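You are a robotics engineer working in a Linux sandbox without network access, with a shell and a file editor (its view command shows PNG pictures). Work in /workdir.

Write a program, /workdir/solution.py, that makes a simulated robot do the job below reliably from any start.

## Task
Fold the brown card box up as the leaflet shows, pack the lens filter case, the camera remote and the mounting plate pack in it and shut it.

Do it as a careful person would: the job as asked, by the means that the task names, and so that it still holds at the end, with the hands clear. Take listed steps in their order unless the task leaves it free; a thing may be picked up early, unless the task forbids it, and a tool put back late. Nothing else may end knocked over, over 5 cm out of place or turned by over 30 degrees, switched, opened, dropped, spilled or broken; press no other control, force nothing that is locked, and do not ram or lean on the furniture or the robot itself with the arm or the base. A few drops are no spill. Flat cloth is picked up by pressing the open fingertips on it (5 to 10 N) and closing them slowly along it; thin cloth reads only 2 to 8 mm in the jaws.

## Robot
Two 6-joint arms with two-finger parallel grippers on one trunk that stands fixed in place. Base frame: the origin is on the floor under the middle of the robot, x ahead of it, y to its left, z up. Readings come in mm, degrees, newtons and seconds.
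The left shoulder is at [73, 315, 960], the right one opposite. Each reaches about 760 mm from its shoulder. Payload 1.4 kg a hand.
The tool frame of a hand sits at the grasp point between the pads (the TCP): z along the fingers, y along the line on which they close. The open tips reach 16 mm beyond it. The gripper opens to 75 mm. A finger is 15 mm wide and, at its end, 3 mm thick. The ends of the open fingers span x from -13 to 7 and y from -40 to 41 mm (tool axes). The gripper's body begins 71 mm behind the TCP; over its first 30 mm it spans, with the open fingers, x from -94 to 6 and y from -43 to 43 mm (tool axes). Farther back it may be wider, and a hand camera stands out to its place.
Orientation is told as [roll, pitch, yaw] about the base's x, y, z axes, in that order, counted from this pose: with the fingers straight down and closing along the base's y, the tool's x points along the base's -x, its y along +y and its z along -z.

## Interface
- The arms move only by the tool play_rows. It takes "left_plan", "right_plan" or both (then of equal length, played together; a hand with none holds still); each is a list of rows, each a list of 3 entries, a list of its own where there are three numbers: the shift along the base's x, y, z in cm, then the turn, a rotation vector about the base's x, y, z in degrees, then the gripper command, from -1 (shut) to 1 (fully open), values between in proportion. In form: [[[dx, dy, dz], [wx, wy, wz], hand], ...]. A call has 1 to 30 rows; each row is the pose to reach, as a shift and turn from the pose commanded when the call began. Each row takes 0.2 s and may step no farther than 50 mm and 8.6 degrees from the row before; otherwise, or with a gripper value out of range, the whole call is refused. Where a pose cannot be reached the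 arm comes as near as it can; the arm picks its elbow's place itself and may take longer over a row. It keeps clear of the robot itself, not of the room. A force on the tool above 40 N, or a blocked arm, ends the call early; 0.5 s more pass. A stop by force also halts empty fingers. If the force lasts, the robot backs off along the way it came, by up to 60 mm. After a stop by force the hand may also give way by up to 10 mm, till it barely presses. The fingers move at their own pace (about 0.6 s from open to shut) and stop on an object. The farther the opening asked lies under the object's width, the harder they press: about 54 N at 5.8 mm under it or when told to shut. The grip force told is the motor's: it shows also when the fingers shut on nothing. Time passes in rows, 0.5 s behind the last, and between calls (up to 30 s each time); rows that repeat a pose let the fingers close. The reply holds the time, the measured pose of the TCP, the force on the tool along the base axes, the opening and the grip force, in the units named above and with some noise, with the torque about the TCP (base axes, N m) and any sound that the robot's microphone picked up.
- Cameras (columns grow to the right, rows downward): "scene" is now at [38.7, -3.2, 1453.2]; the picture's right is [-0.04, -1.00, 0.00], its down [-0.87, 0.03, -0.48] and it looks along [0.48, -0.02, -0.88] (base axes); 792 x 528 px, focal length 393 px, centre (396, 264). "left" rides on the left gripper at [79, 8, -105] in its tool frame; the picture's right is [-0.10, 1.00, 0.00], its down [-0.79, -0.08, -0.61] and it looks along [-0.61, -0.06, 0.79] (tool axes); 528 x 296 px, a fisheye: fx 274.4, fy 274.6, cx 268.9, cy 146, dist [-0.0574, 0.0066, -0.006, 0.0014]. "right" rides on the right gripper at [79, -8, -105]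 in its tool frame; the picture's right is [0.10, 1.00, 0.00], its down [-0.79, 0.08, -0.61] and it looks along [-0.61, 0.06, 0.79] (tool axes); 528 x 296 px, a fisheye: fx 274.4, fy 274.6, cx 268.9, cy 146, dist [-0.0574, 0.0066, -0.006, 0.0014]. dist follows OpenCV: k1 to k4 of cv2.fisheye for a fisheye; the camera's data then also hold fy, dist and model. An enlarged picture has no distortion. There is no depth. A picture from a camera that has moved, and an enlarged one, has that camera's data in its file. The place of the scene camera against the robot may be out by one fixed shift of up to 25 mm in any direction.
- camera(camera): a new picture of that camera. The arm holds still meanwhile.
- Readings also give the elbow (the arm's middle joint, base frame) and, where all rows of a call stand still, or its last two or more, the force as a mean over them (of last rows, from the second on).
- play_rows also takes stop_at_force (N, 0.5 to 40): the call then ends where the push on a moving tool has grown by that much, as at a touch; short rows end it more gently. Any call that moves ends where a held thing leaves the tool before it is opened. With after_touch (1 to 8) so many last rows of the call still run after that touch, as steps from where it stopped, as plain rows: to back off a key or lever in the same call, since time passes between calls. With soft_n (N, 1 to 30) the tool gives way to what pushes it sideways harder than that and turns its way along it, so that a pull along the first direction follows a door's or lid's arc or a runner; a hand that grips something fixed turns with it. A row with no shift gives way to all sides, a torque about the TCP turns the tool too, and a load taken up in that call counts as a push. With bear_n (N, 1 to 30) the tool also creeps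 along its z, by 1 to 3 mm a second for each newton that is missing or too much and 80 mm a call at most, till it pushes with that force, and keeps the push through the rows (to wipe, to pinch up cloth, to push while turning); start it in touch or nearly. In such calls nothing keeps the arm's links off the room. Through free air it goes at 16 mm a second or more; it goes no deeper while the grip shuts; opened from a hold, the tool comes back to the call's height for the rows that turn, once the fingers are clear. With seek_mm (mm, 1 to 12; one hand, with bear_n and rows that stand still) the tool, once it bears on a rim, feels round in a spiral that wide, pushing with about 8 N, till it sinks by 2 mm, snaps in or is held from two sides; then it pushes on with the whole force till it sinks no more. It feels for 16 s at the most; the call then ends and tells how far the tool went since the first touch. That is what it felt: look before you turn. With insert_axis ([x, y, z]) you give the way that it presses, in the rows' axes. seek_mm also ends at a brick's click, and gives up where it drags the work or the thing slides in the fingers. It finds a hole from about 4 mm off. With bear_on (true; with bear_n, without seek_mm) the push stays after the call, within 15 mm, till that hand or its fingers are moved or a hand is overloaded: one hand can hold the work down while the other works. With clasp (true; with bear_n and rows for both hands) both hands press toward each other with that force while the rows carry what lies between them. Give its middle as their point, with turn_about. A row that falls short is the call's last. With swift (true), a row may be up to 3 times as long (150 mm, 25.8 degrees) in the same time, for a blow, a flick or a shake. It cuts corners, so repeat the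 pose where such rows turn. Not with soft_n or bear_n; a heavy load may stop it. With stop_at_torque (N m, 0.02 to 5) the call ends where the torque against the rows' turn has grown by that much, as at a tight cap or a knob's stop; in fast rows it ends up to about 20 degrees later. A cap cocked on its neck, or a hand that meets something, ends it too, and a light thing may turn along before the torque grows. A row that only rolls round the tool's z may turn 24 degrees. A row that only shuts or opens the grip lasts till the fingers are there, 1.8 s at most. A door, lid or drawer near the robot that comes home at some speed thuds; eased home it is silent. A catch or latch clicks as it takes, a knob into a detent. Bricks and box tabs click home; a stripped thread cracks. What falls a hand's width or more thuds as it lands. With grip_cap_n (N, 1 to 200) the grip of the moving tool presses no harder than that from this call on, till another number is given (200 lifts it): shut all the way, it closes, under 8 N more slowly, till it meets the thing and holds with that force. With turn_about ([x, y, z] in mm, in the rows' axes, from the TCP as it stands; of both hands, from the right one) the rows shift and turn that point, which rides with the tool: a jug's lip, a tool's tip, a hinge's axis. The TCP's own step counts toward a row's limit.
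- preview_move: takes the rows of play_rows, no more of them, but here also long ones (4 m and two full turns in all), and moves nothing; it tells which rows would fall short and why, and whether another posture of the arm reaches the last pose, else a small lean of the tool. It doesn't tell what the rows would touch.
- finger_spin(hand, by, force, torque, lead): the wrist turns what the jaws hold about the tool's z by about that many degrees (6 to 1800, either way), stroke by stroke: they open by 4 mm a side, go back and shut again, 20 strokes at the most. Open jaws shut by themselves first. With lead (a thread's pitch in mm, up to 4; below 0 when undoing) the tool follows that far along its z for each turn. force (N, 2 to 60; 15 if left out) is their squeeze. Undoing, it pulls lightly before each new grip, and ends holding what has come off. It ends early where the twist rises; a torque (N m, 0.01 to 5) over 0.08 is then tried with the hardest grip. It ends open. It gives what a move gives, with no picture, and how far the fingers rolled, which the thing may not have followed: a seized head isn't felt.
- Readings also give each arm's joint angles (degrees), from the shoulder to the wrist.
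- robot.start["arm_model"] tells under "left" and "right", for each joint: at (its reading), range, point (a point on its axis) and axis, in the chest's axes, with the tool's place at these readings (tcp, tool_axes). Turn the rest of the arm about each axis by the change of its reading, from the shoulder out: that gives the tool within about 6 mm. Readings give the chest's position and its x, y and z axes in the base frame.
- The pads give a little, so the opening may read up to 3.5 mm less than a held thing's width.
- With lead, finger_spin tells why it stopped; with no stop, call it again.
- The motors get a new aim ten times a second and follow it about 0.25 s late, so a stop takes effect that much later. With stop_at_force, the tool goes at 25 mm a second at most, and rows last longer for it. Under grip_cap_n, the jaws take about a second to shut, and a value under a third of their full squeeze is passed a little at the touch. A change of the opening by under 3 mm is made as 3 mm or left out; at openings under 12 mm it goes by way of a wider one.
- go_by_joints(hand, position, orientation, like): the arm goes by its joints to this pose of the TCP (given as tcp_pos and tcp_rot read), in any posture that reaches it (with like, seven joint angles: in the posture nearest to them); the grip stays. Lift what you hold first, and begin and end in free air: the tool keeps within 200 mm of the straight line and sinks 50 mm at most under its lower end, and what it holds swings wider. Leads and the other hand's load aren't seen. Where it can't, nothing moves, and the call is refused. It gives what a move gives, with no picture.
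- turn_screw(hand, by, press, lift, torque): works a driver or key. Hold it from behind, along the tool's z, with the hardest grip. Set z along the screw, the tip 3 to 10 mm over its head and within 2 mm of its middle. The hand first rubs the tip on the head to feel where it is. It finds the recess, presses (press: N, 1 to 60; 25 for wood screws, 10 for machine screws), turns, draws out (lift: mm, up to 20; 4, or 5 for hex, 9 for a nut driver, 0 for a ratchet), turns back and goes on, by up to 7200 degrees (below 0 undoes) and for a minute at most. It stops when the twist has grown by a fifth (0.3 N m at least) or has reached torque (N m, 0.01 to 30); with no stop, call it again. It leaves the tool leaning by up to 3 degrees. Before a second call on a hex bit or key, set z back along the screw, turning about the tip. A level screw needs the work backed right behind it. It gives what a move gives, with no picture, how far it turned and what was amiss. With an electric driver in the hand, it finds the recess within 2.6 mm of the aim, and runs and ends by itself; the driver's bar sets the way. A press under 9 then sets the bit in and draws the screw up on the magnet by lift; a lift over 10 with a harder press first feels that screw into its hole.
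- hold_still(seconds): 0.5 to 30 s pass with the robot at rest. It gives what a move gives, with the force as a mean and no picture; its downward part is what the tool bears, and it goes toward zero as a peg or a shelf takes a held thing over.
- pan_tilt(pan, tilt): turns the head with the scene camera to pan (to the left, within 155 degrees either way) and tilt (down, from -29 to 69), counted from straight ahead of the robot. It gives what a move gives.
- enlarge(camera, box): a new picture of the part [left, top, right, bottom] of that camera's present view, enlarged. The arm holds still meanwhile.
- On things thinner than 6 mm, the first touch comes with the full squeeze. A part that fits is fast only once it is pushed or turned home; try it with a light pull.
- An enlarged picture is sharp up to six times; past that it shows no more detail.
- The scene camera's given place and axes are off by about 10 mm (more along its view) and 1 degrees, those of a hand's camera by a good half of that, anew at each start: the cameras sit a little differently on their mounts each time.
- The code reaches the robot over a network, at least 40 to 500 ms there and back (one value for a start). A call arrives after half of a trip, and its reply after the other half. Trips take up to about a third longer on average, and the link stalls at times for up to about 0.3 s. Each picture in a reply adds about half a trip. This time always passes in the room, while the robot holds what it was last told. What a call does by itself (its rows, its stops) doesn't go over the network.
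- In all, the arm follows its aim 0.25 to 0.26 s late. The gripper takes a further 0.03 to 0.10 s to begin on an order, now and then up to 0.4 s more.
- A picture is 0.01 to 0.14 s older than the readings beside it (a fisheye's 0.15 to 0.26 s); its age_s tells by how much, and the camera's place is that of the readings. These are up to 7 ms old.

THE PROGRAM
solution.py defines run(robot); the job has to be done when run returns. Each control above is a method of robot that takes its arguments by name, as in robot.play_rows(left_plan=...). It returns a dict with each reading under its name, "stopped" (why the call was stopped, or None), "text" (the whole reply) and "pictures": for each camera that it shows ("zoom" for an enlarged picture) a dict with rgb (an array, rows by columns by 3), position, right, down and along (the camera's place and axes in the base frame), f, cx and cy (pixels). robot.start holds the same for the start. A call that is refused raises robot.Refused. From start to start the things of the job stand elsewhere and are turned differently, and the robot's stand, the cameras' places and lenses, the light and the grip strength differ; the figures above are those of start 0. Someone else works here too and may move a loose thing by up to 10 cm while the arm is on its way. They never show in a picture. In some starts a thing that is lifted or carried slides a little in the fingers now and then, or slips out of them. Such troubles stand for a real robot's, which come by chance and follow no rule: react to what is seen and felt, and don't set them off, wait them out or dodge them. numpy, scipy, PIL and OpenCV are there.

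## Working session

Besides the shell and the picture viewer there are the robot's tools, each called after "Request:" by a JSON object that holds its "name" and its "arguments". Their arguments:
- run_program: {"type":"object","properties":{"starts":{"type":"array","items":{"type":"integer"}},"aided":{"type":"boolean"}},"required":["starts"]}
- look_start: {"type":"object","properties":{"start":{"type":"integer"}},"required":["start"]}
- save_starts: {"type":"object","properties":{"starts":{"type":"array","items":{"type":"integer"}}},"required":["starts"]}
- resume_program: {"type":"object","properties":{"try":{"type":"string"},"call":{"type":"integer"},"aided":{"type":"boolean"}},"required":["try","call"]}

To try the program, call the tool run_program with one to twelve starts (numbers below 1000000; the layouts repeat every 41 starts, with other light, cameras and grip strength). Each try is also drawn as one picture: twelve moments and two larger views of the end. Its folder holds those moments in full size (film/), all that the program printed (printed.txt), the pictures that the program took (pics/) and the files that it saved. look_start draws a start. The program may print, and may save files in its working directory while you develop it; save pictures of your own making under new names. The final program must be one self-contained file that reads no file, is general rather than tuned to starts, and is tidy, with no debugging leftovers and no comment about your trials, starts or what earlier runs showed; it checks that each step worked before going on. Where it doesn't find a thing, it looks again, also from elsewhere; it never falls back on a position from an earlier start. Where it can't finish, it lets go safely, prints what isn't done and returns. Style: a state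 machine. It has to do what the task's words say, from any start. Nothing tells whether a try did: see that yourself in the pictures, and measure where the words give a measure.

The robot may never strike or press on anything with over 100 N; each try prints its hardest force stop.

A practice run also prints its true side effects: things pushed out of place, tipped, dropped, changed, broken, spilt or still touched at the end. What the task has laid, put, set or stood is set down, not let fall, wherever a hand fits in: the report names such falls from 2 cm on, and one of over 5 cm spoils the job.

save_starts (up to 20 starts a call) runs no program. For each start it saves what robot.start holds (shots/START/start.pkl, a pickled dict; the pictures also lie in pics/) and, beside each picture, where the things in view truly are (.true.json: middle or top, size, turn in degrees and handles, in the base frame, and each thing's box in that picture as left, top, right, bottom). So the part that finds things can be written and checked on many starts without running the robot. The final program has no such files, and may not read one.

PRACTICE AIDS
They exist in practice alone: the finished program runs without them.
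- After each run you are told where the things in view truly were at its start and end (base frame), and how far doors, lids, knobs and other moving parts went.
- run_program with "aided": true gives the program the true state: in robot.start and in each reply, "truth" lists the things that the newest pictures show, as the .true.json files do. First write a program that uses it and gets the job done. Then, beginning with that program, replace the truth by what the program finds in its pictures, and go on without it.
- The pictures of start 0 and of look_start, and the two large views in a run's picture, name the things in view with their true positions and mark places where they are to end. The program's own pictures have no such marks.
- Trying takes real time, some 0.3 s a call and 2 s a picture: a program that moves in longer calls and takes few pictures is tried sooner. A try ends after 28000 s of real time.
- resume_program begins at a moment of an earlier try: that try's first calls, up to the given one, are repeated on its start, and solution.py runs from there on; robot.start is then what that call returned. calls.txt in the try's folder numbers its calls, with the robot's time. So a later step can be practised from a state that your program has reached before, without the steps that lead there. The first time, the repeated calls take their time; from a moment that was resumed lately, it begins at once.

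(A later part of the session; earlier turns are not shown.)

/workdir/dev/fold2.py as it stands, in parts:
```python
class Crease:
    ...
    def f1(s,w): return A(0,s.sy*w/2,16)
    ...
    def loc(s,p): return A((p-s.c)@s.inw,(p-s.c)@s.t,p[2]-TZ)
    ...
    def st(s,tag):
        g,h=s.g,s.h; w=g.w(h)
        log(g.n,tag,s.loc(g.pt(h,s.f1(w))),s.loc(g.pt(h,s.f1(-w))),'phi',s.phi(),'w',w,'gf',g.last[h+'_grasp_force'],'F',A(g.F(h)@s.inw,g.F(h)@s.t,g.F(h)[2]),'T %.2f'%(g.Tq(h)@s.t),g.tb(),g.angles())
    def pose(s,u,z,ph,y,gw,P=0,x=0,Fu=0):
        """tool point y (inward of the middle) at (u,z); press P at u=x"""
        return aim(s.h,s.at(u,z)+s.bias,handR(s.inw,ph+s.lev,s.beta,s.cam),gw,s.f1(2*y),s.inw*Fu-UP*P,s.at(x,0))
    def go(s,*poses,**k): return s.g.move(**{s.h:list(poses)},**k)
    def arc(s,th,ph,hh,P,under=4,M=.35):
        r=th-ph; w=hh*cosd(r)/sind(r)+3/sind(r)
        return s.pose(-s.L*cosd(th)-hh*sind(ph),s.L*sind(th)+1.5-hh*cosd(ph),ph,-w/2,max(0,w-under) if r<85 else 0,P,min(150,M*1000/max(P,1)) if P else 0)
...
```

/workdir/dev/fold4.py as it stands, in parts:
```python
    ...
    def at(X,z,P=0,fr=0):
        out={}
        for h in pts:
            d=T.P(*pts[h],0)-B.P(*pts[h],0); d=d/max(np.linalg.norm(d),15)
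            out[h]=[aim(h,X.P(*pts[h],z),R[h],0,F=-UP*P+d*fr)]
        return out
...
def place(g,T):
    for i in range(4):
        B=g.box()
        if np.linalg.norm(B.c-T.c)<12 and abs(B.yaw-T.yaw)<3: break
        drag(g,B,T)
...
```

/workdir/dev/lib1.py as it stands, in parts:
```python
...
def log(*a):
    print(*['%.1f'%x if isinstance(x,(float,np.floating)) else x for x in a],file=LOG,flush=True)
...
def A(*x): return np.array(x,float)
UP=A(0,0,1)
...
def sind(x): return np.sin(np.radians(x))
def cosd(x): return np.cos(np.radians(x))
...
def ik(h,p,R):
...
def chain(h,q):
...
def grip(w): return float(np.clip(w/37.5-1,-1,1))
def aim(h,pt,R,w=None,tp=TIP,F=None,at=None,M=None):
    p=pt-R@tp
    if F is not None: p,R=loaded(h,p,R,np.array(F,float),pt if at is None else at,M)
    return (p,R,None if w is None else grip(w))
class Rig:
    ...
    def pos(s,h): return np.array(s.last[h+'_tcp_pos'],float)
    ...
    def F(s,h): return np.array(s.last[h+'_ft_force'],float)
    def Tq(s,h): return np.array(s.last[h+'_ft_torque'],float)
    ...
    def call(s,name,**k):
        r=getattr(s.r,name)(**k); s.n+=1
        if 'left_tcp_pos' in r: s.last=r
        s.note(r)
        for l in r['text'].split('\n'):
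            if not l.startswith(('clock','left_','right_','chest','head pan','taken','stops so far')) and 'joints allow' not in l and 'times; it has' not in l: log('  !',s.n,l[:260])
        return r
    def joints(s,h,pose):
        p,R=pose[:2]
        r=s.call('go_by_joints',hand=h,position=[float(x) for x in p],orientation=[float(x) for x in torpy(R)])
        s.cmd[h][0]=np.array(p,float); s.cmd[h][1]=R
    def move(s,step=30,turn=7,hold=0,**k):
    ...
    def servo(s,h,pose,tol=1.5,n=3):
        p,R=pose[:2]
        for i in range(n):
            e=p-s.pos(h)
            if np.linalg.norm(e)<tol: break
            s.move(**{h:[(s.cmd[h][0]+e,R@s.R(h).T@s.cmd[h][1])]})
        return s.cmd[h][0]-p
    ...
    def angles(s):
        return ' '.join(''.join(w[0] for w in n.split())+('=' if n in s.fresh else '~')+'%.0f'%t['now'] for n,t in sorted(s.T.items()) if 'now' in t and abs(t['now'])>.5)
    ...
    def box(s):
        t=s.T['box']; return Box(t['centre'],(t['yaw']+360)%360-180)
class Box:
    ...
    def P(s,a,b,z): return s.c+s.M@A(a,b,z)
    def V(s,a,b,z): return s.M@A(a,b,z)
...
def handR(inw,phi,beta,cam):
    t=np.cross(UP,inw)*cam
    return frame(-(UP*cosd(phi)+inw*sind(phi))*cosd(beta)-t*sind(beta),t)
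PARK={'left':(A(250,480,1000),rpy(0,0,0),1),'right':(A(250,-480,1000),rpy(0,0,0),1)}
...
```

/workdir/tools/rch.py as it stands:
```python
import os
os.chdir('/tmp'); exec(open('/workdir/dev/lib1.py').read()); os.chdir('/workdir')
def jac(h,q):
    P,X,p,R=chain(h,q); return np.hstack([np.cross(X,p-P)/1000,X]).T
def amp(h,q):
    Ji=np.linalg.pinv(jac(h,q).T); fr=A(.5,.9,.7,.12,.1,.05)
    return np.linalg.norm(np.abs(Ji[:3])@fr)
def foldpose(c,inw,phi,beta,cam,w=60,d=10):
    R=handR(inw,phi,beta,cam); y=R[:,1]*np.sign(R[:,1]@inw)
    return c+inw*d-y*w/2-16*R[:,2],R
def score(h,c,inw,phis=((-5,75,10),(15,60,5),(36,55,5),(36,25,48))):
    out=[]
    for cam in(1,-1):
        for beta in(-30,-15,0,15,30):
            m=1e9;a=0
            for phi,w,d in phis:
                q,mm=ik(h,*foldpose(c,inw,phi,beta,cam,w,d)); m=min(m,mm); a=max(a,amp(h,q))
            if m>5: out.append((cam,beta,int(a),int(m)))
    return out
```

```bash
cd /workdir; cat > dev/e11.py <<'EOF'
def lift2(s,hh,hu,N=11,lean=-10,P=17):
    g=s.g; L=s.L; s.bias=A(0,0,0); s.lev=0; w=75; e=-L-9
    hp=s.at(hu,3)+g.box().V(0,15,0); HR=handR(g.box().V(1,0,0),0,28,1)
    def hold(z,P=0,Fu=0): return aim(hh,hp+UP*z,HR,0,F=-UP*P-s.inw*Fu)
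    g.joints(hh,hold(60)); g.joints(s.h,s.pose(e,70,lean,-w/2,w))
    g.move(**{hh:[hold(8)],s.h:[s.pose(e,9,lean,-w/2,w)]},hold=1)
    s.bias=g.servo(s.h,s.pose(e,9,lean,-w/2,w),n=1)
    def wk(th,N,f,P=0,dz=0):
        r=-s.inw*cosd(th)+UP*sind(th); n=s.inw*sind(th)+UP*cosd(th)
        return aim(s.h,s.c+r*L+UP*dz+s.bias,handR(s.inw,lean,s.beta,s.cam),w,s.f1(-w),-r*N+n*f-UP*P)
    g.move(**{hh:[hold(0,P)],s.h:[s.pose(e,0,lean,-w/2,w,2.5,e)]},step=15); s.st('down')
    g.move(**{hh:[hold(0,P,5)],s.h:[wk(0,N+2,0,3)]},step=15); s.st('push')
    out=[]
    for th in(6,14,22,32,45):
        ok=g.move(**{hh:[hold(0,P,5)],s.h:[wk(th,N,min(5,th*.22))]},step=8); s.st('th %d'%th); out.append(int(g.T[s.name]['now']))
        if not ok or out[-1]<th/3-2: break
    g.move(**{hh:[hold(0,P)],s.h:[s.pose(-L-10,60,lean,-w/2,w)]},step=15)
    g.move(**{hh:[hold(0,2),hold(70)],s.h:[s.pose(-L,100,lean,-w/2,w)]},step=15); s.st('free')
    return out,int(g.T[s.name]['now'])
def run(robot):
    g=Rig(robot); out=[]
    try:
        place(g,Box((410,0),-15))
        for name,pt,inw,cam in(('right side',(-91.6,-15),(1,0),-1),('left side',(91.6,-15),(-1,0),1)):
            for k in range(2):
                g.call('camera',camera='scene'); log(name); B=g.box()
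                out.append(lift2(Crease(g,'right',B.P(*pt,0),B.V(*inw,0),59,25 if cam<0 else 33,cam,name),'left',130))
                g.joints('left',PARK['left'])
                if out[-1][1]>=10: break
    except robot.Refused as e: log('REFUSED',e)
    print(out,g.angles())
EOF
cat dev/lib1.py dev/fold2.py dev/fold4.py dev/fold5.py dev/e11.py > solution.py
```

```text
(no output)
```

Request:
{"name": "run_program", "arguments": {"starts": [12,30], "aided": true}}

```text
start 12: the program ran to its end; ended at 56 s after 44 calls; force stops 0; side effects: gear box is still touched; picture: runs/028_start12/film.png
truly, at the start (base frame, mm): brown card box middle [434.0, 69.0, 741.0], turned -168.0 degrees; lens filter case middle [501.0, 413.0, 748.0], turned -25.0 degrees; brown card box inside top [434.0, 67.0, 743.0], turned -168.0 degrees; camera remote middle [324.0, 364.0, 748.0], turned -174.0 degrees; mounting plate pack middle [344.0, -522.0, 748.0], turned 126.0 degrees; brown card box right front ear middle [291.0, 158.0, 741.0], turned to -0.0 degrees (shut 90.0, open 0.0); brown card box wall top middle [401.0, 219.0, 741.0], turned to -0.0 degrees (shut 90.0, open 0.0); brown card box front wall middle [408.0, 187.0, 741.0], turned to -0.0 degrees (shut 90.0, open 0.0); brown card box inner wall middle [394.0, 251.0, 741.0], turned to -0.0 degrees (shut 90.0, open 0.0); brown card box right back ear middle [341.0, -72.0, 741.0], turned to 0.0 degrees (shut 90.0, open 0.0); brown card box right side middle [316.0, 43.0, 741.0], turned to -0.0 degrees (shut 90.0, open 0.0); brown card box left front ear middle [527.0, 209.0, 741.0], turned to -0.0 degrees (shut 90.0, open 0.0); brown card box back wall middle [460.0, -50.0, 741.0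], turned to -0.0 degrees (shut 90.0, open 0.0); brown card box right lid wing middle [378.0, -190.0, 741.0], turned to 0.0 degrees (shut 90.0, open 0.0); brown card box left side middle [552.0, 94.0, 741.0], turned to 0.0 degrees (shut 90.0, open 0.0); brown card box lid middle [485.0, -163.0, 741.0], turned to 0.0 degrees (shut 90.0, open 0.0)
truly, at the end (base frame, mm): brown card box middle [413.0, 2.0, 741.0], turned 168.0 degrees; lens filter case middle [501.0, 413.0, 748.0], turned -25.0 degrees; brown card box inside top [413.0, 0.0, 743.0], turned 168.0 degrees; camera remote middle [324.0, 364.0, 748.0], turned -174.0 degrees; mounting plate pack middle [344.0, -522.0, 748.0], turned 126.0 degrees; brown card box right side middle [295.0, 28.0, 742.0], turned to 0.1 degrees (shut 90.0, open 0.0); brown card box right back ear middle [270.0, -87.0, 742.0], turned to 0.0 degrees (shut 90.0, open 0.0); brown card box left side middle [532.0, -24.0, 741.0], turned to 0.0 degrees (shut 90.0, open 0.0); brown card box front wall middle [439.0, 121.0, 742.0], turned to 0.1 degrees (shut 90.0, open 0.0); brown card box back wall middle [387.0, -116.0, 742.0], turned to 0.2 degrees (shut 90.0, open 0.0); brown card box left front ear middle [557.0, 91.0, 742.0], turned to 0.0 degrees (shut 90.0, open 0.0); brown card box wall top middle [447.0, 153.0, 742.0], turned to 0.1 degrees (shut 90.0, open 0.0); brown card box right front ear middle [321.0, 143.0, 742.0], turned to 0.1 degrees (shut 90.0, open 0.0); brown card box left back ear middle [506.0, -139.0, 742.0], turned to 0.0 degrees (shut 90.0, open 0.0); brown card box inner wall middle [454.0, 184.0, 742.0], turned to 0.0 degrees (shut 90.0, open 0.0); brown card box right lid wing middle [254.0, -210.0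, 742.0], turned to 0.2 degrees (shut 90.0, open 0.0)
truly, parts that move: brown card box right front ear turns from 90 (shut) to 0 (open) degrees: -0 at the start, -0 to 0.1 on the way, 0.1 at the end; brown card box wall top turns from 90 (shut) to 0 (open) degrees: -0 at the start, -0 to 0.1 on the way, 0.1 at the end; brown card box front wall turns from 90 (shut) to 0 (open) degrees: -0 at the start, -0 to 0.1 on the way, 0.1 at the end; brown card box inner wall turns from 90 (shut) to 0 (open) degrees: -0 at the start, -0 to -0 on the way, 0 at the end; brown card box right back ear turns from 90 (shut) to 0 (open) degrees: 0 at the start, 0 to 0 on the way, 0 at the end; brown card box right side turns from 90 (shut) to 0 (open) degrees: -0 at the start, -0 to 0.1 on the way, 0.1 at the end; brown card box left front ear turns from 90 (shut) to 0 (open) degrees: -0 at the start, -0 to -0 on the way, 0 at the end; brown card box back wall turns from 90 (shut) to 0 (open) degrees: -0 at the start, -0 to 0.3 on the way, 0.2 at the end
[([0, 0], 0)]

start 30: the program ran to its end; ended at 50 s after 36 calls; force stops 0; side effects: gear box is still touched; gear box right side is still touched; picture: runs/028_start30/film.png
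truly, at the start (base frame, mm): brown card box middle [421.0, 76.0, 741.0], turned 167.0 degrees; lens filter case middle [622.0, 358.0, 748.0], turned -97.0 degrees; brown card box inside top [421.0, 75.0, 743.0], turned 167.0 degrees; camera remote middle [381.0, 396.0, 748.0], turned 38.0 degrees; mounting plate pack middle [331.0, -448.0, 748.0], turned -130.0 degrees; brown card box right front ear middle [329.0, 218.0, 741.0], turned to -0.0 degrees (shut 90.0, open 0.0); brown card box right back ear middle [277.0, -12.0, 741.0], turned to 0.0 degrees (shut 90.0, open 0.0); brown card box right lid wing middle [260.0, -134.0, 741.0], turned to 0.0 degrees (shut 90.0, open 0.0); brown card box right side middle [303.0, 103.0, 741.0], turned to -0.0 degrees (shut 90.0, open 0.0); brown card box front wall middle [448.0, 195.0, 741.0], turned to -0.0 degrees (shut 90.0, open 0.0); brown card box wall top middle [455.0, 227.0, 741.0], turned to -0.0 degrees (shut 90.0, open 0.0); brown card box back wall middle [394.0, -42.0, 741.0], turned to -0.0 degrees (shut 90.0, open 0.0); brown card box inner wall middle [462.0, 258.0, 741.0], turned to -0.0 degrees (shut 90.0, open 0.0); brown card box lid middle [369.0, -155.0, 741.0], turned to 0.0 degrees (shut 90.0, open 0.0); brown card box lid flap middle [344.0, -264.0, 741.0], turned to 0.0 degrees (shut 90.0, open 0.0); brown card box left lid wing middle [475.0, -183.0, 741.0], turned to 0.0 degrees (shut 90.0, open 0.0)
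truly, at the end (base frame, mm): brown card box middle [416.0, 8.0, 741.0], turned 166.0 degrees; lens filter case middle [622.0, 358.0, 748.0], turned -97.0 degrees; brown card box inside top [416.0, 6.0, 743.0], turned 166.0 degrees; camera remote middle [381.0, 396.0, 748.0], turned 38.0 degrees; mounting plate pack middle [331.0, -448.0, 748.0], turned -130.0 degrees; brown card box right side middle [299.0, 37.0, 743.0], turned to 3.8 degrees (shut 90.0, open 0.0); brown card box right back ear middle [270.0, -77.0, 743.0], turned to 0.0 degrees (shut 90.0, open 0.0); brown card box left side middle [534.0, -22.0, 742.0], turned to 0.1 degrees (shut 90.0, open 0.0); brown card box front wall middle [446.0, 126.0, 742.0], turned to 0.3 degrees (shut 90.0, open 0.0); brown card box back wall middle [387.0, -110.0, 742.0], turned to 0.1 degrees (shut 90.0, open 0.0); brown card box left front ear middle [562.0, 93.0, 742.0], turned to 0.1 degrees (shut 90.0, open 0.0); brown card box wall top middle [454.0, 157.0, 742.0], turned to 0.2 degrees (shut 90.0, open 0.0); brown card box right front ear middle [328.0, 151.0, 744.0], turned to 0.2 degrees (shut 90.0, open 0.0); brown card box left back ear middle [505.0, -136.0, 742.0], turned to 0.1 degrees (shut 90.0, open 0.0); brown card box inner wall middle [462.0, 189.0, 742.0], turned to 0.1 degrees (shut 90.0, open 0.0); brown card box right lid wing middle [251.0, -199.0, 742.0], turned to 0.1 degrees (shut 90.0, open 0.0)
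truly, parts that move: brown card box right front ear turns from 90 (shut) to 0 (open) degrees: -0 at the start, -0 to 0.2 on the way, 0.2 at the end; brown card box right back ear turns from 90 (shut) to 0 (open) degrees: 0 at the start, 0 to 0 on the way, 0 at the end; brown card box right lid wing turns from 90 (shut) to 0 (open) degrees: 0 at the start, 0 to 0.1 on the way, 0.1 at the end; brown card box right side turns from 90 (shut) to 0 (open) degrees: -0 at the start, -0 to 3.8 on the way, 3.8 at the end; brown card box front wall turns from 90 (shut) to 0 (open) degrees: -0 at the start, -0 to 0.3 on the way, 0.3 at the end; brown card box wall top turns from 90 (shut) to 0 (open) degrees: -0 at the start, -0 to 0.2 on the way, 0.2 at the end; brown card box back wall turns from 90 (shut) to 0 (open) degrees: -0 at the start, -0 to 0.1 on the way, 0.1 at the end; brown card box inner wall turns from 90 (shut) to 0 (open) degrees: -0 at the start, -0 to 0.1 on the way, 0.1 at the end
[([0, 0], 3)] rs=4
```

```bash
cd /workdir; tools/L 30 | cut -c1-175; tools/L 12 | cut -c1-175
```

```text
runs/028_start30
drag [418.0, 29.0] y-13 t0
drag [416.0, 13.0] y-14 t0
drag [414.0, 8.0] y-14 t0
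right side
30 down [ 3.8 -0.5 18. ] [-69.7  -0.8   5.4] phi -9.7 w 74.6 gf 0.1 F [-1.8 -5.3  9.9] T 0.38 [414.0, 8.0] y-14 t0 
31 push [26.5 -4.2 21.9] [-46.7  -2.5   5.5] phi -12.6 w 75.0 gf 1.9 F [-13.8  -4.3   7.8] T 0.49 [416.0, 8.0] y-14 t0 
32 th 6 [26.3 -3.7 22.4] [-46.9  -2.    6.2] phi -12.5 w 75.0 gf 1.8 F [-8.8 -0.6  1.1] T 0.23 [416.0, 8.0] y-14 t0 
  ! 33 right hand out of reach, approached as far as the arm can: row 2 (row 2: the arm would meet the other arm; short by 4.0 mm and 0.0 degrees)
33 th 14 [26.8 -3.5 23.2] [-46.5  -2.    7.1] phi -12.4 w 75.0 gf 2.0 F [-8.9 -0.9 -0.5] T 0.18 [416.0, 8.0] y-14 t0 rs=1
  ! 34 left hand out of reach, approached as far as the arm can: row 1 (row 1: the arm would meet the other arm; short by 15.0 mm and 2.0 degrees)
  ! 34 right hand out of reach, approached as far as the arm can: row 1 (row 1: the arm would meet the other arm; short by 5.0 mm and 0.0 degrees)
  ! 35 right hand out of reach, approached as far as the arm can: row 1 (row 1: the arm would meet the other arm; short by 14.0 mm and 0.0 degrees)
35 free [26.9 -3.4 26.2] [-46.4  -2.   10.1] phi -12.4 w 75.0 gf 2.1 F [-8.2 -1.  -1.6] T 0.20 [416.0, 8.0] y-14 t0 rs=4
REFUSED it found no way there; nothing moved
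runs/028_start12
drag [423.0, 15.0] y-4 t0
drag [417.0, 4.0] y-10 t0
drag [415.0, 3.0] y-11 t0
drag [413.0, 2.0] y-12 t0
right side
38 down [ 2.9 -9.9  3.5] [-71.1 -10.3  -8.9] phi -9.5 w 75.0 gf 0.0 F [0.  0.  0.9] T -0.01 [413.0, 2.0] y-12 t0 
39 push [ 20.4 -10.5   7.8] [-52.9 -10.1  -7.9] phi -12.1 w 75.0 gf 0.2 F [-14.1  -4.1   0.1] T 0.19 [413.0, 2.0] y-12 t0 
40 th 6 [ 19.9 -10.1   8.4] [-53.7 -10.1  -6.4] phi -11.3 w 75.0 gf 0.2 F [-8.8  3.7 -6.9] T -0.02 [413.0, 2.0] y-12 t0 
  ! 41 right hand out of reach, approached as far as the arm can: row 1 (row 1: the arm would meet the other arm; short by 4.0 mm and 0.0 degrees)
41 th 14 [ 20.  -10.    8.4] [-53.5 -10.1  -6.4] phi -11.3 w 75.0 gf 0.2 F [-11.    1.2  -7.1] T -0.06 [413.0, 2.0] y-12 t0 
  ! 42 left hand out of reach, approached as far as the arm can: row 1 (row 1: the arm would meet the other arm; short by 8.0 mm and 1.0 degrees)
  ! 42 right hand out of reach, approached as far as the arm can: row 1 (row 1: the arm would meet the other arm; short by 7.0 mm and 0.0 degrees)
  ! 43 right hand out of reach, approached as far as the arm can: row 1 (row 1: the arm would meet the other arm; short by 14.0 mm and 0.0 degrees)
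43 free [ 21.  -12.5  13. ] [-52.5 -12.4  -2.1] phi -11.6 w 75.0 gf 0.5 F [-8.7  0.5 -5.3] T 0.03 [413.0, 2.0] y-12 t0 
REFUSED it found no way there; nothing moved
```

```bash
cd /workdir; cat > /tmp/t.py <<'EOF'
exec(open('/workdir/tools/rch.py').read())
def best(B,pts,inw,hands=('left','right'),betas=(0,10,-10,20,-20,30,-30)):
    inw=B.V(*inw,0)
    for ab in(0,10,20,30):
        o=[]
        for h in hands:
            for pt in pts:
                c=B.P(*pt,0)
                for cam in(1,-1):
                    for beta in {ab,-ab}:
                        m=1e9;a=0
                        for phi,w,d in((-4,75,8),(18,62,3),(36,58,0),(36,25,45)):
                            p,R=foldpose(c,inw,phi,beta,cam,w,d); q,mm=ik(h,p,R); m=min(m,mm)
                            if m<12: break
                            a=max(a,amp(h,q))
                        if m>=12 and a<13: o.append((a,h[0]+('+' if cam>0 else '-')))
        if o: return '%2d%s'%(ab,min(o)[1])
    return ' -- '
for yaw in(-30,-15,0,15):
    print('yaw',yaw,'  near/far/inner by y=200,130,60,0,-60')
    for x in(340,380,420,460):
        print(x,' | '.join(' '.join([best(B,[(-91.6,b) for b in(-50,0,50)],(1,0)),best(B,[(91.6,b) for b in(-50,0,50)],(-1,0)),best(B,[(a,157) for a in(-50,0,50)],(0,-1))]) for B in[Box((x,y),yaw) for y in(200,130,60,0,-60)]))
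for yaw in(-45,-30,-15,0,15):
    print('yaw',yaw,'  nearwing/farwing/flap by y=200,130,60,0,-60')
    for x in(380,420,460,500):
        print(x,' | '.join(' '.join([best(B,[(-87,b) for b in(-230,-280)],(1,0)),best(B,[(87,b) for b in(-230,-280)],(-1,0)),best(B,[(a,-324) for a in(-45,0,45)],(0,1))]) for B in[Box((x,y),yaw) for y in(200,130,60,0,-60)]))
EOF
python3 /tmp/t.py
```

```text
yaw -30   near/far/inner by y=200,130,60,0,-60
340  0l-  0l+  0l- |  0l-  0l+  0l- |  0r-  0r+  0l- |  0r-  0r+  0l- |  0r-  0r+  0l-
380  0l-  0l-  0l- | 20l+ 20r+  0l- | 10r- 10r+  0l- |  0r-  0r+  0l- |  0r-  0r+  0l-
420 10l+  --   0l- | 20r- 30r+  0l- | 20r- 20r+  0l- | 10r- 10r+  0l- |  0r- 10r+ 10l-
460 30l+  --  10l- | 30r-  --   0l- | 20r- 30r+ 10l- | 20r- 20r+ 10l- | 10r- 20r+ 20l-
yaw -15   near/far/inner by y=200,130,60,0,-60
340  0l-  0l+  0l- |  0l+  0l+  0l- | 10l-  0l+  0l- |  0r-  0r+  0l- |  0r-  0r+  0l-
380  0l-  0l+  0l- | 10l-  0l+  0l- | 20l- 20r+  0l- | 10r- 10r+  0l- |  0r- 10r+ 10l-
420  --   --   0l- | 30l-  --   0l- | 20r- 30r+  0l- | 20r- 30r+  0l- | 10r- 20r+ 10l-
460  --   --   0l- |  --   --   0l- | 30r-  --   0l- | 30r-  --  10l- | 20r-  --  20l-
yaw 0   near/far/inner by y=200,130,60,0,-60
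340  0l+  0l+  0l- |  0l+  0l+  0l- |  0l+  0l-  0l- | 10l+ 10l-  0l- |  0r-  0r+ 10l-
380  0l-  0l+  0l- |  0l+  0l+  0l- | 10l+ 20l+  0l- | 20l+ 30l-  0l- | 10r- 20r- 10l-
420 10l- 10l+  0l- | 10l- 20l+  0l- | 20l+ 30l+  0l- | 30l+  --   0l- | 20r- 30r- 20l-
460 30l-  --   0l- | 30l-  --   0l- | 30l-  --   0l- |  --   --  10l- | 30r+  --  30l-
yaw 15   near/far/inner by y=200,130,60,0,-60
340  0l+  0l-  0l- |  0l+  0l-  0l- |  0l+  0l-  0l- |  0l+  0l-  0l- | 10r+  0r-  0r-
380  0l+  0l-  0l- |  0l+  0l-  0l- |  0l+ 10l-  0l- | 10l+ 10l-  0l- | 20r+ 20l- 10r-
420  0l+  0l+  0l- | 10l+ 10l-  0l- | 10l+ 20l-  0l- | 20l+ 30l- 10l- | 20l+ 30l- 20r-
460 20l- 20l+  0l- | 20l+ 30l+  0l- | 20l+  --  10l- | 30l+  --  20l- | 30l+  --  20r-
yaw -45   nearwing/farwing/flap by y=200,130,60,0,-60
380  0r-  0r+  0l+ |  0r-  0r+  0l+ |  0r-  0r+  0r- |  0r-  0r+ 10r+ |  0r-  0r+ 10r+
420  0r-  0r+  0l+ |  0r-  0r+  0l+ |  0r-  0r+  0r+ |  0r-  0r+  0r+ |  0r-  0r+  0r+
460  0r-  0r+  0l+ |  0r-  0r+  0l+ |  0r-  0r+  0r+ |  0r-  0r+  0r+ |  0r-  0r+  0r+
500  0r-  0r+  0l+ |  0r-  0r+  0l+ |  0r-  0r+  0r+ |  0r-  0r+  0r+ |  0r-  0r+  0r+
yaw -30   nearwing/farwing/flap by y=200,130,60,0,-60
380  0r-  0r+  0l+ |  0r-  0r+  0r+ |  0r-  0r+  0r+ |  0r-  0r+  0r+ |  0r-  0r+  0r+
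420  0r-  0r+  0l+ |  0r-  0r+  0r+ |  0r-  0r+  0r+ |  0r-  0r+  0r+ |  0r-  0r+  0r+
460  0r-  0r+  0l+ |  0r-  0r+  0r- |  0r-  0r+  0r+ |  0r-  0r+  0r+ |  0r-  0r+  0r+
500  0r- 10r+  0l+ |  0r-  0r+ 10r- |  0r-  0r+  0r+ |  0r-  0r+  0r+ |  0r-  0r+  0r+
yaw -15   nearwing/farwing/flap by y=200,130,60,0,-60
380  0r-  0r+ 10r+ |  0r-  0r+  0r+ |  0r-  0r+  0r+ |  0r-  0r+  0r+ |  0r-  0r+  0r+
420  0r-  0r+ 20r+ |  0r-  0r+  0r+ |  0r-  0r+  0r+ |  0r-  0r-  0r+ |  0r-  0r+  0r+
460 10r- 20r+ 20r+ |  0r- 10r+  0r+ |  0r-  0r+  0r+ |  0r-  0r-  0r+ |  0r-  0r-  0r+
500 20r- 30r+ 30l+ | 10r- 20r+ 10r+ | 10r- 20r-  0r+ | 10r+  0r-  0r+ | 20r+ 10r-  0r+
yaw 0   nearwing/farwing/flap by y=200,130,60,0,-60
380 10r- 20r+ 10r+ | 10r- 10r-  0r+ |  0r-  0r-  0r+ |  0r+  0r-  0r+ |  0r-  0r+  0r+
420 30r- 30r- 10r+ | 20r+ 10r-  0r+ | 10r+  0r-  0r+ | 20r+  0r-  0r+ |  --   0r+  0r+
460  --   --  20r+ |  --   --  10r+ |  --   --   0r+ |  --   --   0r+ |  --   --   0r+
500  --   --  30r+ |  --   --  10r+ |  --   --   0r+ |  --   --   0r+ |  --   --   0r+
yaw 15   nearwing/farwing/flap by y=200,130,60,0,-60
380 30l+  --  10r+ |  --   --   0r+ |  --   --   0r+ |  --   --   0r+ | 20r-  --   0r+
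420  --   --  20r+ |  --   --  10r+ |  --   --   0r+ |  --   --   0r+ |  --   --   0r+
460  --   --  20r+ |  --   --  10r+ |  --   --   0r+ |  --   --  10r+ |  --   --  10r+
500  --   --  30r+ |  --   --  20r+ |  --   --  10r+ |  --   --  10r+ |  --   --  20r+
```

```bash
cd /workdir; cat > dev/fold5.py <<'EOF'
def pry(s,P=20,Fu=3,stages=((4,8),(12,10),(21,12),(30,13),(38,14))):
    g=s.g; L=s.L; s.bias=A(0,0,0); s.lev=0
    w=min(75,L+22); d=(w-L)/2+2; c=d-w/2
    g.joints(s.h,s.pose(c,70,-2,0,w))
    s.go(s.pose(c,15,-2,0,w),hold=1,grip_cap_n=200)
    s.bias=g.servo(s.h,s.pose(c,15,-2,0,w),n=2)
    ph=-3.
    s.go(s.pose(c,1.5,ph,0,w,2,c),s.pose(c,1.5,ph,0,w,P*.6,c),step=12)
    z=float(np.clip(s.loc(g.pt(s.h))[2],-10,10))
    gain=.07; last=0
    for i in range(5):
        s.go(s.pose(c,z,ph,0,w,P*.8,c))
        x=cop(s)
        if -26<x<4: break
        if x*last<0: gain*=.6
        last=x; ph+=(-11-x)*gain
    s.st('level %d %.0f'%(i,x))
    w=L+5
    s.go(s.pose(c,z,ph,0,w,P*.8,c),grip_cap_n=30); s.st('gap %.0f'%cop(s))
    s.lev=ph; c_=L-15; p0=0; tr=[]
    for ph,cap in stages:
        w=g.w(s.h); u,_,z=s.loc(g.pt(s.h,s.f1(w)))
        if p0==0: ps=[s.pose(u,z,0,w/2,c_,P,u-w/2),s.pose(u,z,0,w/2,c_,P,u-w/3,Fu/3),s.pose(u,z,1,w/2,c_,P,u-w/6,Fu*2/3)]
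        else: ps=[]
        s.go(*ps,s.pose(u,z,ph,w/2,c_,P,u+min(ph,23)*13/P,Fu),turn=3,grip_cap_n=cap); s.st('r%d'%ph); p0=ph
        tr.append('%d/%d/%d'%(g.T[s.name]['now'],g.w(s.h)-L,g.last[s.h+'_grasp_force']))
        if g.last[s.h+'_grasp_force']<2 and g.w(s.h)<L-8: break
    w=g.w(s.h)
    s.go(s.pose(u,z,ph*.8,w/2,75,5,u),s.pose(u,z+8,ph*.3,w/2,75),s.pose(u,70,0,37.5,75),step=20,turn=6); s.st('free')
    return ' '.join(tr),int(g.T[s.name]['now'])
def cop(s):
    g=s.g; return -(g.Tq(s.h)@s.t)/max(g.F(s.h)[2],3)*1000
def jac(h,q):
    P,X,p,R=chain(h,q); return np.hstack([np.cross(X,p-P)/1000,X]).T
def amp(h,q):
    Ji=np.linalg.pinv(jac(h,q).T); fr=A(.5,.9,.7,.12,.1,.05)
    return np.linalg.norm(np.abs(Ji[:3])@fr)
HINGE={'right side':((-91.6,0),(1,0),59,55),'left side':((91.6,0),(-1,0),59,55),'left lid wing':((87,-255),(-1,0),47,25),'right lid wing':((-87,-255),(1,0),47,25),'lid flap':((0,-323.7),(0,1),50,45),'inner wall':((0,157.4),(0,-1),58,20)}
def crease(g,name,hands=('left','right')):
    pt,inw,L,span=HINGE[name]; B=g.box(); inw=B.V(*inw,0); t=np.cross(UP,inw); o=[]
    for h in hands:
        for k in(-1,-.5,0,.5,1):
            c=B.P(*pt,0)+t*span*k
            for cam in(1,-1):
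                for beta in(0,10,-10,20,-20,30,-30):
                    m=1e9;a=0
                    for phi,w,d in((-4,75,8),(18,62,3),(38,58,0),(36,25,45)):
                        R=handR(inw,phi,beta,cam); y=R[:,1]*np.sign(R[:,1]@inw)
                        q,mm=ik(h,c+inw*d-y*w/2-16*R[:,2],R); m=min(m,mm)
                        if m<5: break
                        a=max(a,amp(h,q))
                    if m>=5: o.append((abs(beta)*.15+a+max(0,20-m)*.3+abs(k),h,k,cam,beta,a,m))
    _,h,k,cam,beta,a,m=min(o); log(name,h,k,cam,beta,a,m)
    other='left' if h=='right' else 'right'
    if np.linalg.norm(g.pos(other)-PARK[other][0])>40: g.joints(other,PARK[other])
    return Crease(g,h,B.P(*pt,0)+t*span*k,inw,L,beta,cam,name)
EOF
cat > dev/e9.py <<'EOF'
def run(robot):
    g=Rig(robot); out=[]
    try:
        place(g,Box((400,170),8))
        for name in('right side','left side','inner wall'):
            for k in range(3):
                g.call('camera',camera='scene'); r=pry(crease(g,name)); print(name,r)
                if r[1]>=12: break
        g.joints('left',PARK['left']); g.call('camera',camera='scene')
    except robot.Refused as e: log('REFUSED',e)
    print(g.angles())
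EOF
cat dev/lib1.py dev/fold2.py dev/fold4.py dev/fold5.py dev/e9.py > solution.py
```

```text
(no output)
```

Request:
{"name": "run_program", "arguments": {"starts": [13,14,4], "aided": true}}

```text
start 13: the program ran to its end; ended at 172 s after 135 calls; force stops 0; side effects: none; picture: runs/029_start13/film.png
truly, at the start (base frame, mm): brown card box middle [382.0, 173.0, 741.0], turned 178.0 degrees; lens filter case middle [218.0, 406.0, 748.0], turned -92.0 degrees; brown card box inside top [381.0, 171.0, 743.0], turned 178.0 degrees; camera remote middle [297.0, 495.0, 748.0], turned -2.0 degrees; mounting plate pack middle [384.0, -406.0, 748.0], turned 107.0 degrees; brown card box right back ear middle [257.0, 59.0, 741.0], turned to 0.0 degrees (shut 90.0, open 0.0); brown card box right lid wing middle [263.0, -64.0, 741.0], turned to 0.0 degrees (shut 90.0, open 0.0); brown card box back wall middle [377.0, 51.0, 741.0], turned to -0.0 degrees (shut 90.0, open 0.0); brown card box lid middle [373.0, -64.0, 741.0], turned to 0.0 degrees (shut 90.0, open 0.0); brown card box right side middle [260.0, 177.0, 741.0], turned to -0.0 degrees (shut 90.0, open 0.0); brown card box inner wall middle [388.0, 359.0, 741.0], turned to -0.0 degrees (shut 90.0, open 0.0); brown card box right front ear middle [265.0, 294.0, 741.0], turned to -0.0 degrees (shut 90.0, open 0.0); brown card box wall top middle [387.0, 327.0, 741.0], turned to -0.0 degrees (shut 90.0, open 0.0); brown card box front wall middle [386.0, 294.0, 741.0], turned to -0.0 degrees (shut 90.0, open 0.0); brown card box lid flap middle [369.0, -176.0, 741.0], turned to 0.0 degrees (shut 90.0, open 0.0); brown card box left back ear middle [498.0, 51.0, 741.0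], turned to 0.0 degrees (shut 90.0, open 0.0)
truly, at the end (base frame, mm): brown card box middle [392.0, 173.0, 742.0], turned -173.0 degrees; lens filter case middle [218.0, 406.0, 748.0], turned -92.0 degrees; brown card box inside top [392.0, 171.0, 743.0], turned -173.0 degrees; camera remote middle [297.0, 495.0, 748.0], turned -2.0 degrees; mounting plate pack middle [384.0, -406.0, 748.0], turned 107.0 degrees; brown card box inner wall middle [370.0, 357.0, 750.0], turned to 17.8 degrees (shut 90.0, open 0.0); brown card box right front ear middle [260.0, 275.0, 752.0], turned to 0.1 degrees (shut 90.0, open 0.0); brown card box wall top middle [373.0, 326.0, 742.0], turned to -0.4 degrees (shut 90.0, open 0.0); brown card box front wall middle [377.0, 293.0, 742.0], turned to 0.0 degrees (shut 90.0, open 0.0); brown card box left front ear middle [498.0, 304.0, 742.0], turned to 1.0 degrees (shut 90.0, open 0.0); brown card box right side middle [274.0, 158.0, 752.0], turned to 21.2 degrees (shut 90.0, open 0.0); brown card box lid flap middle [434.0, -173.0, 742.0], turned to 0.0 degrees (shut 90.0, open 0.0)
truly, parts that move: brown card box right back ear turns from 90 (shut) to 0 (open) degrees: 0 at the start, 0 to 0.1 on the way, 0.1 at the end; brown card box right lid wing turns from 90 (shut) to 0 (open) degrees: 0 at the start, 0 to 0.2 on the way, 0.2 at the end; brown card box back wall turns from 90 (shut) to 0 (open) degrees: -0 at the start, -0.1 to -0 on the way, 0 at the end; brown card box lid turns from 90 (shut) to 0 (open) degrees: 0 at the start, 0 to 0 on the way, 0 at the end; brown card box right side turns from 90 (shut) to 0 (open) degrees: -0 at the start, -0 to 50.2 on the way, 21.2 at the end; brown card box inner wall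 turns from 90 (shut) to 0 (open) degrees: -0 at the start, -0 to 45 on the way, 17.8 at the end; brown card box right front ear turns from 90 (shut) to 0 (open) degrees: -0 at the start, -0 to 0.2 on the way, 0.1 at the end; brown card box wall top turns from 90 (shut) to 0 (open) degrees: -0 at the start, -0.5 to 7.8 on the way, -0.4 at the end
right side ('3/1/6 11/0/11 21/0/8 30/0/9 37/-3/2', 11)
right side ('15/-1/17 23/-2/10 32/-2/9 42/-2/9 50/-3/9', 21)
left side ('0/-8/0', 0)
left side ('0/-15/0', 0)
left side ('0/-9/0', 0)
inner wall ('2/2/7 8/2/5 14/0/11 22/0/9 33/-3/15', 11)
inner wall ('12/5/4 19/2/10 27/0/10 35/-1/9 45/-4/11', 17)
iw=18 lfe=1 rs=21

start 14: the program ran to its end; ended at 141 s after 116 calls; force stops 0; side effects: none; picture: runs/029_start14/film.png
truly, at the start (base frame, mm): brown card box middle [355.0, 134.0, 741.0], turned -170.0 degrees; lens filter case middle [676.0, 185.0, 748.0], turned 150.0 degrees; brown card box inside top [356.0, 132.0, 743.0], turned -170.0 degrees; camera remote middle [378.0, 469.0, 748.0], turned -31.0 degrees; mounting plate pack middle [622.0, -454.0, 748.0], turned -9.0 degrees; brown card box right back ear middle [257.0, -4.0, 741.0], turned to 0.0 degrees (shut 90.0, open 0.0); brown card box front wall middle [334.0, 253.0, 741.0], turned to -0.0 degrees (shut 90.0, open 0.0); brown card box right lid wing middle [290.0, -123.0, 741.0], turned to 0.0 degrees (shut 90.0, open 0.0); brown card box wall top middle [328.0, 285.0, 741.0], turned to -0.0 degrees (shut 90.0, open 0.0); brown card box back wall middle [377.0, 14.0, 741.0], turned to -0.0 degrees (shut 90.0, open 0.0); brown card box inner wall middle [322.0, 317.0, 741.0], turned to -0.0 degrees (shut 90.0, open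 0.0); brown card box right front ear middle [215.0, 228.0, 741.0], turned to -0.0 degrees (shut 90.0, open 0.0); brown card box lid middle [397.0, -100.0, 741.0], turned to 0.0 degrees (shut 90.0, open 0.0); brown card box left front ear middle [453.0, 271.0, 741.0], turned to -0.0 degrees (shut 90.0, open 0.0); brown card box right side middle [236.0, 112.0, 741.0], turned to 0.0 degrees (shut 90.0, open 0.0); brown card box left side middle [474.0, 155.0, 741.0], turned to 0.0 degrees (shut 90.0, open 0.0)
truly, at the end (base frame, mm): brown card box middle [377.0, 147.0, 742.0], turned -168.0 degrees; lens filter case middle [676.0, 185.0, 748.0], turned 150.0 degrees; brown card box inside top [377.0, 146.0, 743.0], turned -168.0 degrees; camera remote middle [378.0, 469.0, 748.0], turned -31.0 degrees; mounting plate pack middle [622.0, -454.0, 748.0], turned -9.0 degrees; brown card box inner wall middle [338.0, 328.0, 751.0], turned to 17.8 degrees (shut 90.0, open 0.0); brown card box wall top middle [344.0, 298.0, 742.0], turned to 0.9 degrees (shut 90.0, open 0.0); brown card box right front ear middle [235.0, 237.0, 751.0], turned to 0.0 degrees (shut 90.0, open 0.0); brown card box front wall middle [351.0, 266.0, 742.0], turned to -0.1 degrees (shut 90.0, open 0.0); brown card box left front ear middle [469.0, 288.0, 752.0], turned to 0.1 degrees (shut 90.0, open 0.0); brown card box lid flap middle [451.0, -193.0, 742.0], turned to 0.1 degrees (shut 90.0, open 0.0); brown card box right side middle [260.0, 122.0, 751.0], turned to 18.6 degrees (shut 90.0, open 0.0); brown card box right lid wing middle [320.0, -112.0, 742.0], turned to 0.3 degrees (shut 90.0, open 0.0)
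truly, parts that move: brown card box right back ear turns from 90 (shut) to 0 (open) degrees: 0 at the start, 0 to 0 on the way, 0 at the end; brown card box front wall turns from 90 (shut) to 0 (open) degrees: -0 at the start, -0.2 to 0.3 on the way, -0.1 at the end; brown card box right lid wing turns from 90 (shut) to 0 (open) degrees: 0 at the start, 0 to 0.3 on the way, 0.3 at the end; brown card box wall top turns from 90 (shut) to 0 (open) degrees: -0 at the start, -0 to 12.7 on the way, 0.9 at the end; brown card box back wall turns from 90 (shut) to 0 (open) degrees: -0 at the start, -0 to 0.1 on the way, 0 at the end; brown card box inner wall turns from 90 (shut) to 0 (open) degrees: -0 at the start, -0.2 to 46 on the way, 17.8 at the end; brown card box right front ear turns from 90 (shut) to 0 (open) degrees: -0 at the start, -0 to 0.1 on the way, 0 at the end; brown card box lid turns from 90 (shut) to 0 (open) degrees: 0 at the start, 0 to 0 on the way, 0 at the end
right side ('2/0/12 10/0/10 19/0/8 29/-4/15 36/-4/15', 10)
right side ('13/3/10 22/3/8 33/1/8 39/-4/10 47/-4/9', 18)
left side ('5/5/5 15/3/10 25/2/7 10/-10/0', 10)
left side ('15/2/5 23/-3/20 32/-3/10 41/-4/10 50/-5/13', 20)
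inner wall ('1/4/10 6/4/8 11/3/9 20/1/10 32/0/12', 10)
inner wall ('13/3/7 19/2/6 27/0/8 37/-1/12 46/-1/8', 17)
iw=18 ls~20 rs=19 wt=1

start 4: the program ran to its end; ended at 138 s after 121 calls; force stops 0; side effects: none; picture: runs/029_start4/film.png
truly, at the start (base frame, mm): brown card box middle [389.0, 118.0, 741.0], turned 175.0 degrees; lens filter case middle [432.0, 462.0, 748.0], turned -75.0 degrees; brown card box inside top [389.0, 116.0, 743.0], turned 175.0 degrees; camera remote middle [267.0, 435.0, 748.0], turned 30.0 degrees; mounting plate pack middle [581.0, -362.0, 748.0], turned -85.0 degrees; brown card box right back ear middle [259.0, 11.0, 741.0], turned to 0.0 degrees (shut 90.0, open 0.0); brown card box right lid wing middle [259.0, -113.0, 741.0], turned to 0.0 degrees (shut 90.0, open 0.0); brown card box back wall middle [379.0, -3.0, 741.0], turned to -0.0 degrees (shut 90.0, open 0.0); brown card box lid middle [369.0, -119.0, 741.0], turned to 0.0 degrees (shut 90.0, open 0.0); brown card box right side middle [269.0, 128.0, 741.0], turned to -0.0 degrees (shut 90.0, open 0.0); brown card box right front ear middle [279.0, 245.0, 741.0], turned to -0.0 degrees (shut 90.0, open 0.0); brown card box wall top middle [403.0, 271.0, 741.0], turned to -0.0 degrees (shut 90.0, open 0.0); brown card box front wall middle [400.0, 238.0, 741.0], turned to -0.0 degrees (shut 90.0, open 0.0); brown card box inner wall middle [406.0, 303.0, 741.0], turned to -0.0 degrees (shut 90.0, open 0.0); brown card box lid flap middle [359.0, -230.0, 741.0], turned to 0.0 degrees (shut 90.0, open 0.0); brown card box left back ear middle [500.0, -10.0, 741.0], turned to 0.0 degrees (shut 90.0, open 0.0)
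truly, at the end (base frame, mm): brown card box middle [393.0, 155.0, 742.0], turned -173.0 degrees; lens filter case middle [432.0, 462.0, 748.0], turned -75.0 degrees; brown card box inside top [393.0, 153.0, 743.0], turned -173.0 degrees; camera remote middle [267.0, 435.0, 748.0], turned 30.0 degrees; mounting plate pack middle [581.0, -362.0, 748.0], turned -85.0 degrees; brown card box inner wall middle [369.0, 339.0, 750.0], turned to 16.1 degrees (shut 90.0, open 0.0); brown card box wall top middle [373.0, 308.0, 742.0], turned to 0.9 degrees (shut 90.0, open 0.0); brown card box right front ear middle [259.0, 256.0, 749.0], turned to 0.0 degrees (shut 90.0, open 0.0); brown card box front wall middle [377.0, 275.0, 742.0], turned to -0.1 degrees (shut 90.0, open 0.0); brown card box left front ear middle [496.0, 287.0, 752.0], turned to 0.3 degrees (shut 90.0, open 0.0); brown card box right side middle [274.0, 140.0, 749.0], turned to 15.5 degrees (shut 90.0, open 0.0); brown card box lid flap middle [437.0, -191.0, 742.0], turned to 0.3 degrees (shut 90.0, open 0.0)
truly, parts that move: brown card box right back ear turns from 90 (shut) to 0 (open) degrees: 0 at the start, 0 to 0 on the way, 0 at the end; brown card box right lid wing turns from 90 (shut) to 0 (open) degrees: 0 at the start, 0 to 0.3 on the way, 0.3 at the end; brown card box back wall turns from 90 (shut) to 0 (open) degrees: -0 at the start, -0 to 0.1 on the way, 0 at the end; brown card box lid turns from 90 (shut) to 0 (open) degrees: 0 at the start, 0 to 0 on the way, -0 at the end; brown card box right side turns from 90 (shut) to 0 (open) degrees: -0 at the start, -0 to 47 on the way, 15.5 at the end; brown card box right front ear turns from 90 (shut) to 0 (open) degrees: -0 at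 the start, -0 to 0.1 on the way, 0 at the end; brown card box wall top turns from 90 (shut) to 0 (open) degrees: -0 at the start, -0 to 11.1 on the way, 0.9 at the end; brown card box front wall turns from 90 (shut) to 0 (open) degrees: -0 at the start, -0.2 to 0.3 on the way, -0.1 at the end
right side ('2/5/5 11/2/11 21/2/8 9/-14/0', 9)
right side ('12/5/5 21/2/10 30/0/7 39/-4/13 47/-4/13', 15)
left side ('6/6/9 15/6/7 26/3/8 32/-4/8 39/-4/13', 11)
left side ('17/5/6 27/2/10 35/-2/8 44/-5/12 48/-6/3', 21)
inner wall ('1/6/6 6/3/10 11/3/8 21/1/15 29/0/12', 8)
inner wall ('11/1/8 19/0/10 25/0/8 32/0/10 42/0/9', 16)
iw=16 ls~21 rs=16 wt=1
```

```bash
cd /workdir; cat > dev/fold6.py <<'EOF'
def raise_(s,th0,th1=115,ph1=33):
    g=s.g; L=s.L; u2=-L*cosd(th0); z=3 if th0<30 else min(L*sind(th0)-25,15); hh=L*sind(th0)-z+1.5
    w=min(75,L*cosd(th0)+30); s.lev=0; s.bias=A(0,0,0)
    g.joints(s.h,s.pose(u2-10,90,0,-w/2,w))
    s.go(s.pose(u2-10,z+12,0,-w/2,w),hold=1,grip_cap_n=35)
    s.bias=g.servo(s.h,s.pose(u2-10,z+12,0,-w/2,w),n=1)
    s.go(s.pose(u2-10,z,0,-w/2,w,4,u2+w/2)); s.st('down')
    s.bias=s.bias+UP*np.clip(s.loc(g.pt(s.h))[2]-z,-8,8)
    k=np.linspace(0,1,9)
    ps=[s.arc(th0+(th1-th0)*f,ph1*min(1,f*1.2),hh,8,M=.35*min(1,f*3)) for f in k]
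    s.go(ps[0],hold=2); s.st('pinch')
    s.go(*ps[1:5]); s.st('half')
    s.go(*ps[5:],hold=3); s.st('top')
    s.go(s.arc(th1,ph1,hh,2,M=0)[:2]+(grip(70),),hold=2); s.st('open')
    s.go(s.pose(5,100,5,0,70)); g.call('camera',camera=s.h); s.st('free')
def deep(s,th0,hold=6,P=17):
    g=s.g; L=s.L; d=min(70-L*cosd(th0)-2,L-7); s.bias=A(0,0,0); s.lev=0
    g.joints(s.h,s.pose(d,90,0,37.5,75))
    s.go(s.pose(d,15,0,37.5,75),hold=1)
    s.bias=g.servo(s.h,s.pose(d,15,0,37.5,75),n=1)
    s.go(s.pose(d,3,4,37.5,75,2,d),s.pose(d,3,4,37.5,75,P*.7,d),step=15); s.st('down')
    w=d+12; z=s.loc(g.pt(s.h,s.f1(75)))[2]
    s.go(s.pose(d,z,6,w/2,w,P,d),s.pose(d,z,35,w/2,w,P,d),turn=5,grip_cap_n=20); s.st('rolled')
    u,_,z=s.loc(g.pt(s.h,s.f1(g.w(s.h))))
    s.go(*[s.pose(u,z,35,x/2,x,P,u,2) for x in np.linspace(w,24,5)[1:]],hold=1); s.st('closed')
    if hold: g.call('hold_still',seconds=hold); s.st('held')
    s.go(s.pose(u,z,35,12,70,5,u),s.pose(u-10,z+15,20,30,75),s.pose(10,100,0,0,75),step=15); g.call('camera',camera=s.h); s.st('free')
EOF
cat > dev/e12.py <<'EOF'
def run(robot):
    g=Rig(robot); g.call('camera',camera='scene'); g.T.setdefault('left side',{'now':20})
    try:
        for name in('right side','left side'):
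            C=crease(g,name); raise_(C,g.T[name]['now']); deep(crease(g,name),g.T[name]['now'])
        g.joints('left',PARK['left']); g.call('camera',camera='scene')
    except robot.Refused as e: log('REFUSED',e)
    print(g.angles())
EOF
cat > tools/mk <<'EOF'
#!/bin/bash
cd /workdir; cat dev/lib1.py dev/fold2.py dev/fold4.py dev/fold5.py dev/fold6.py "$@" > solution.py; python3 -m py_compile solution.py
EOF
chmod +x tools/mk; tools/mk dev/e12.py
```

```text
(no output)
```

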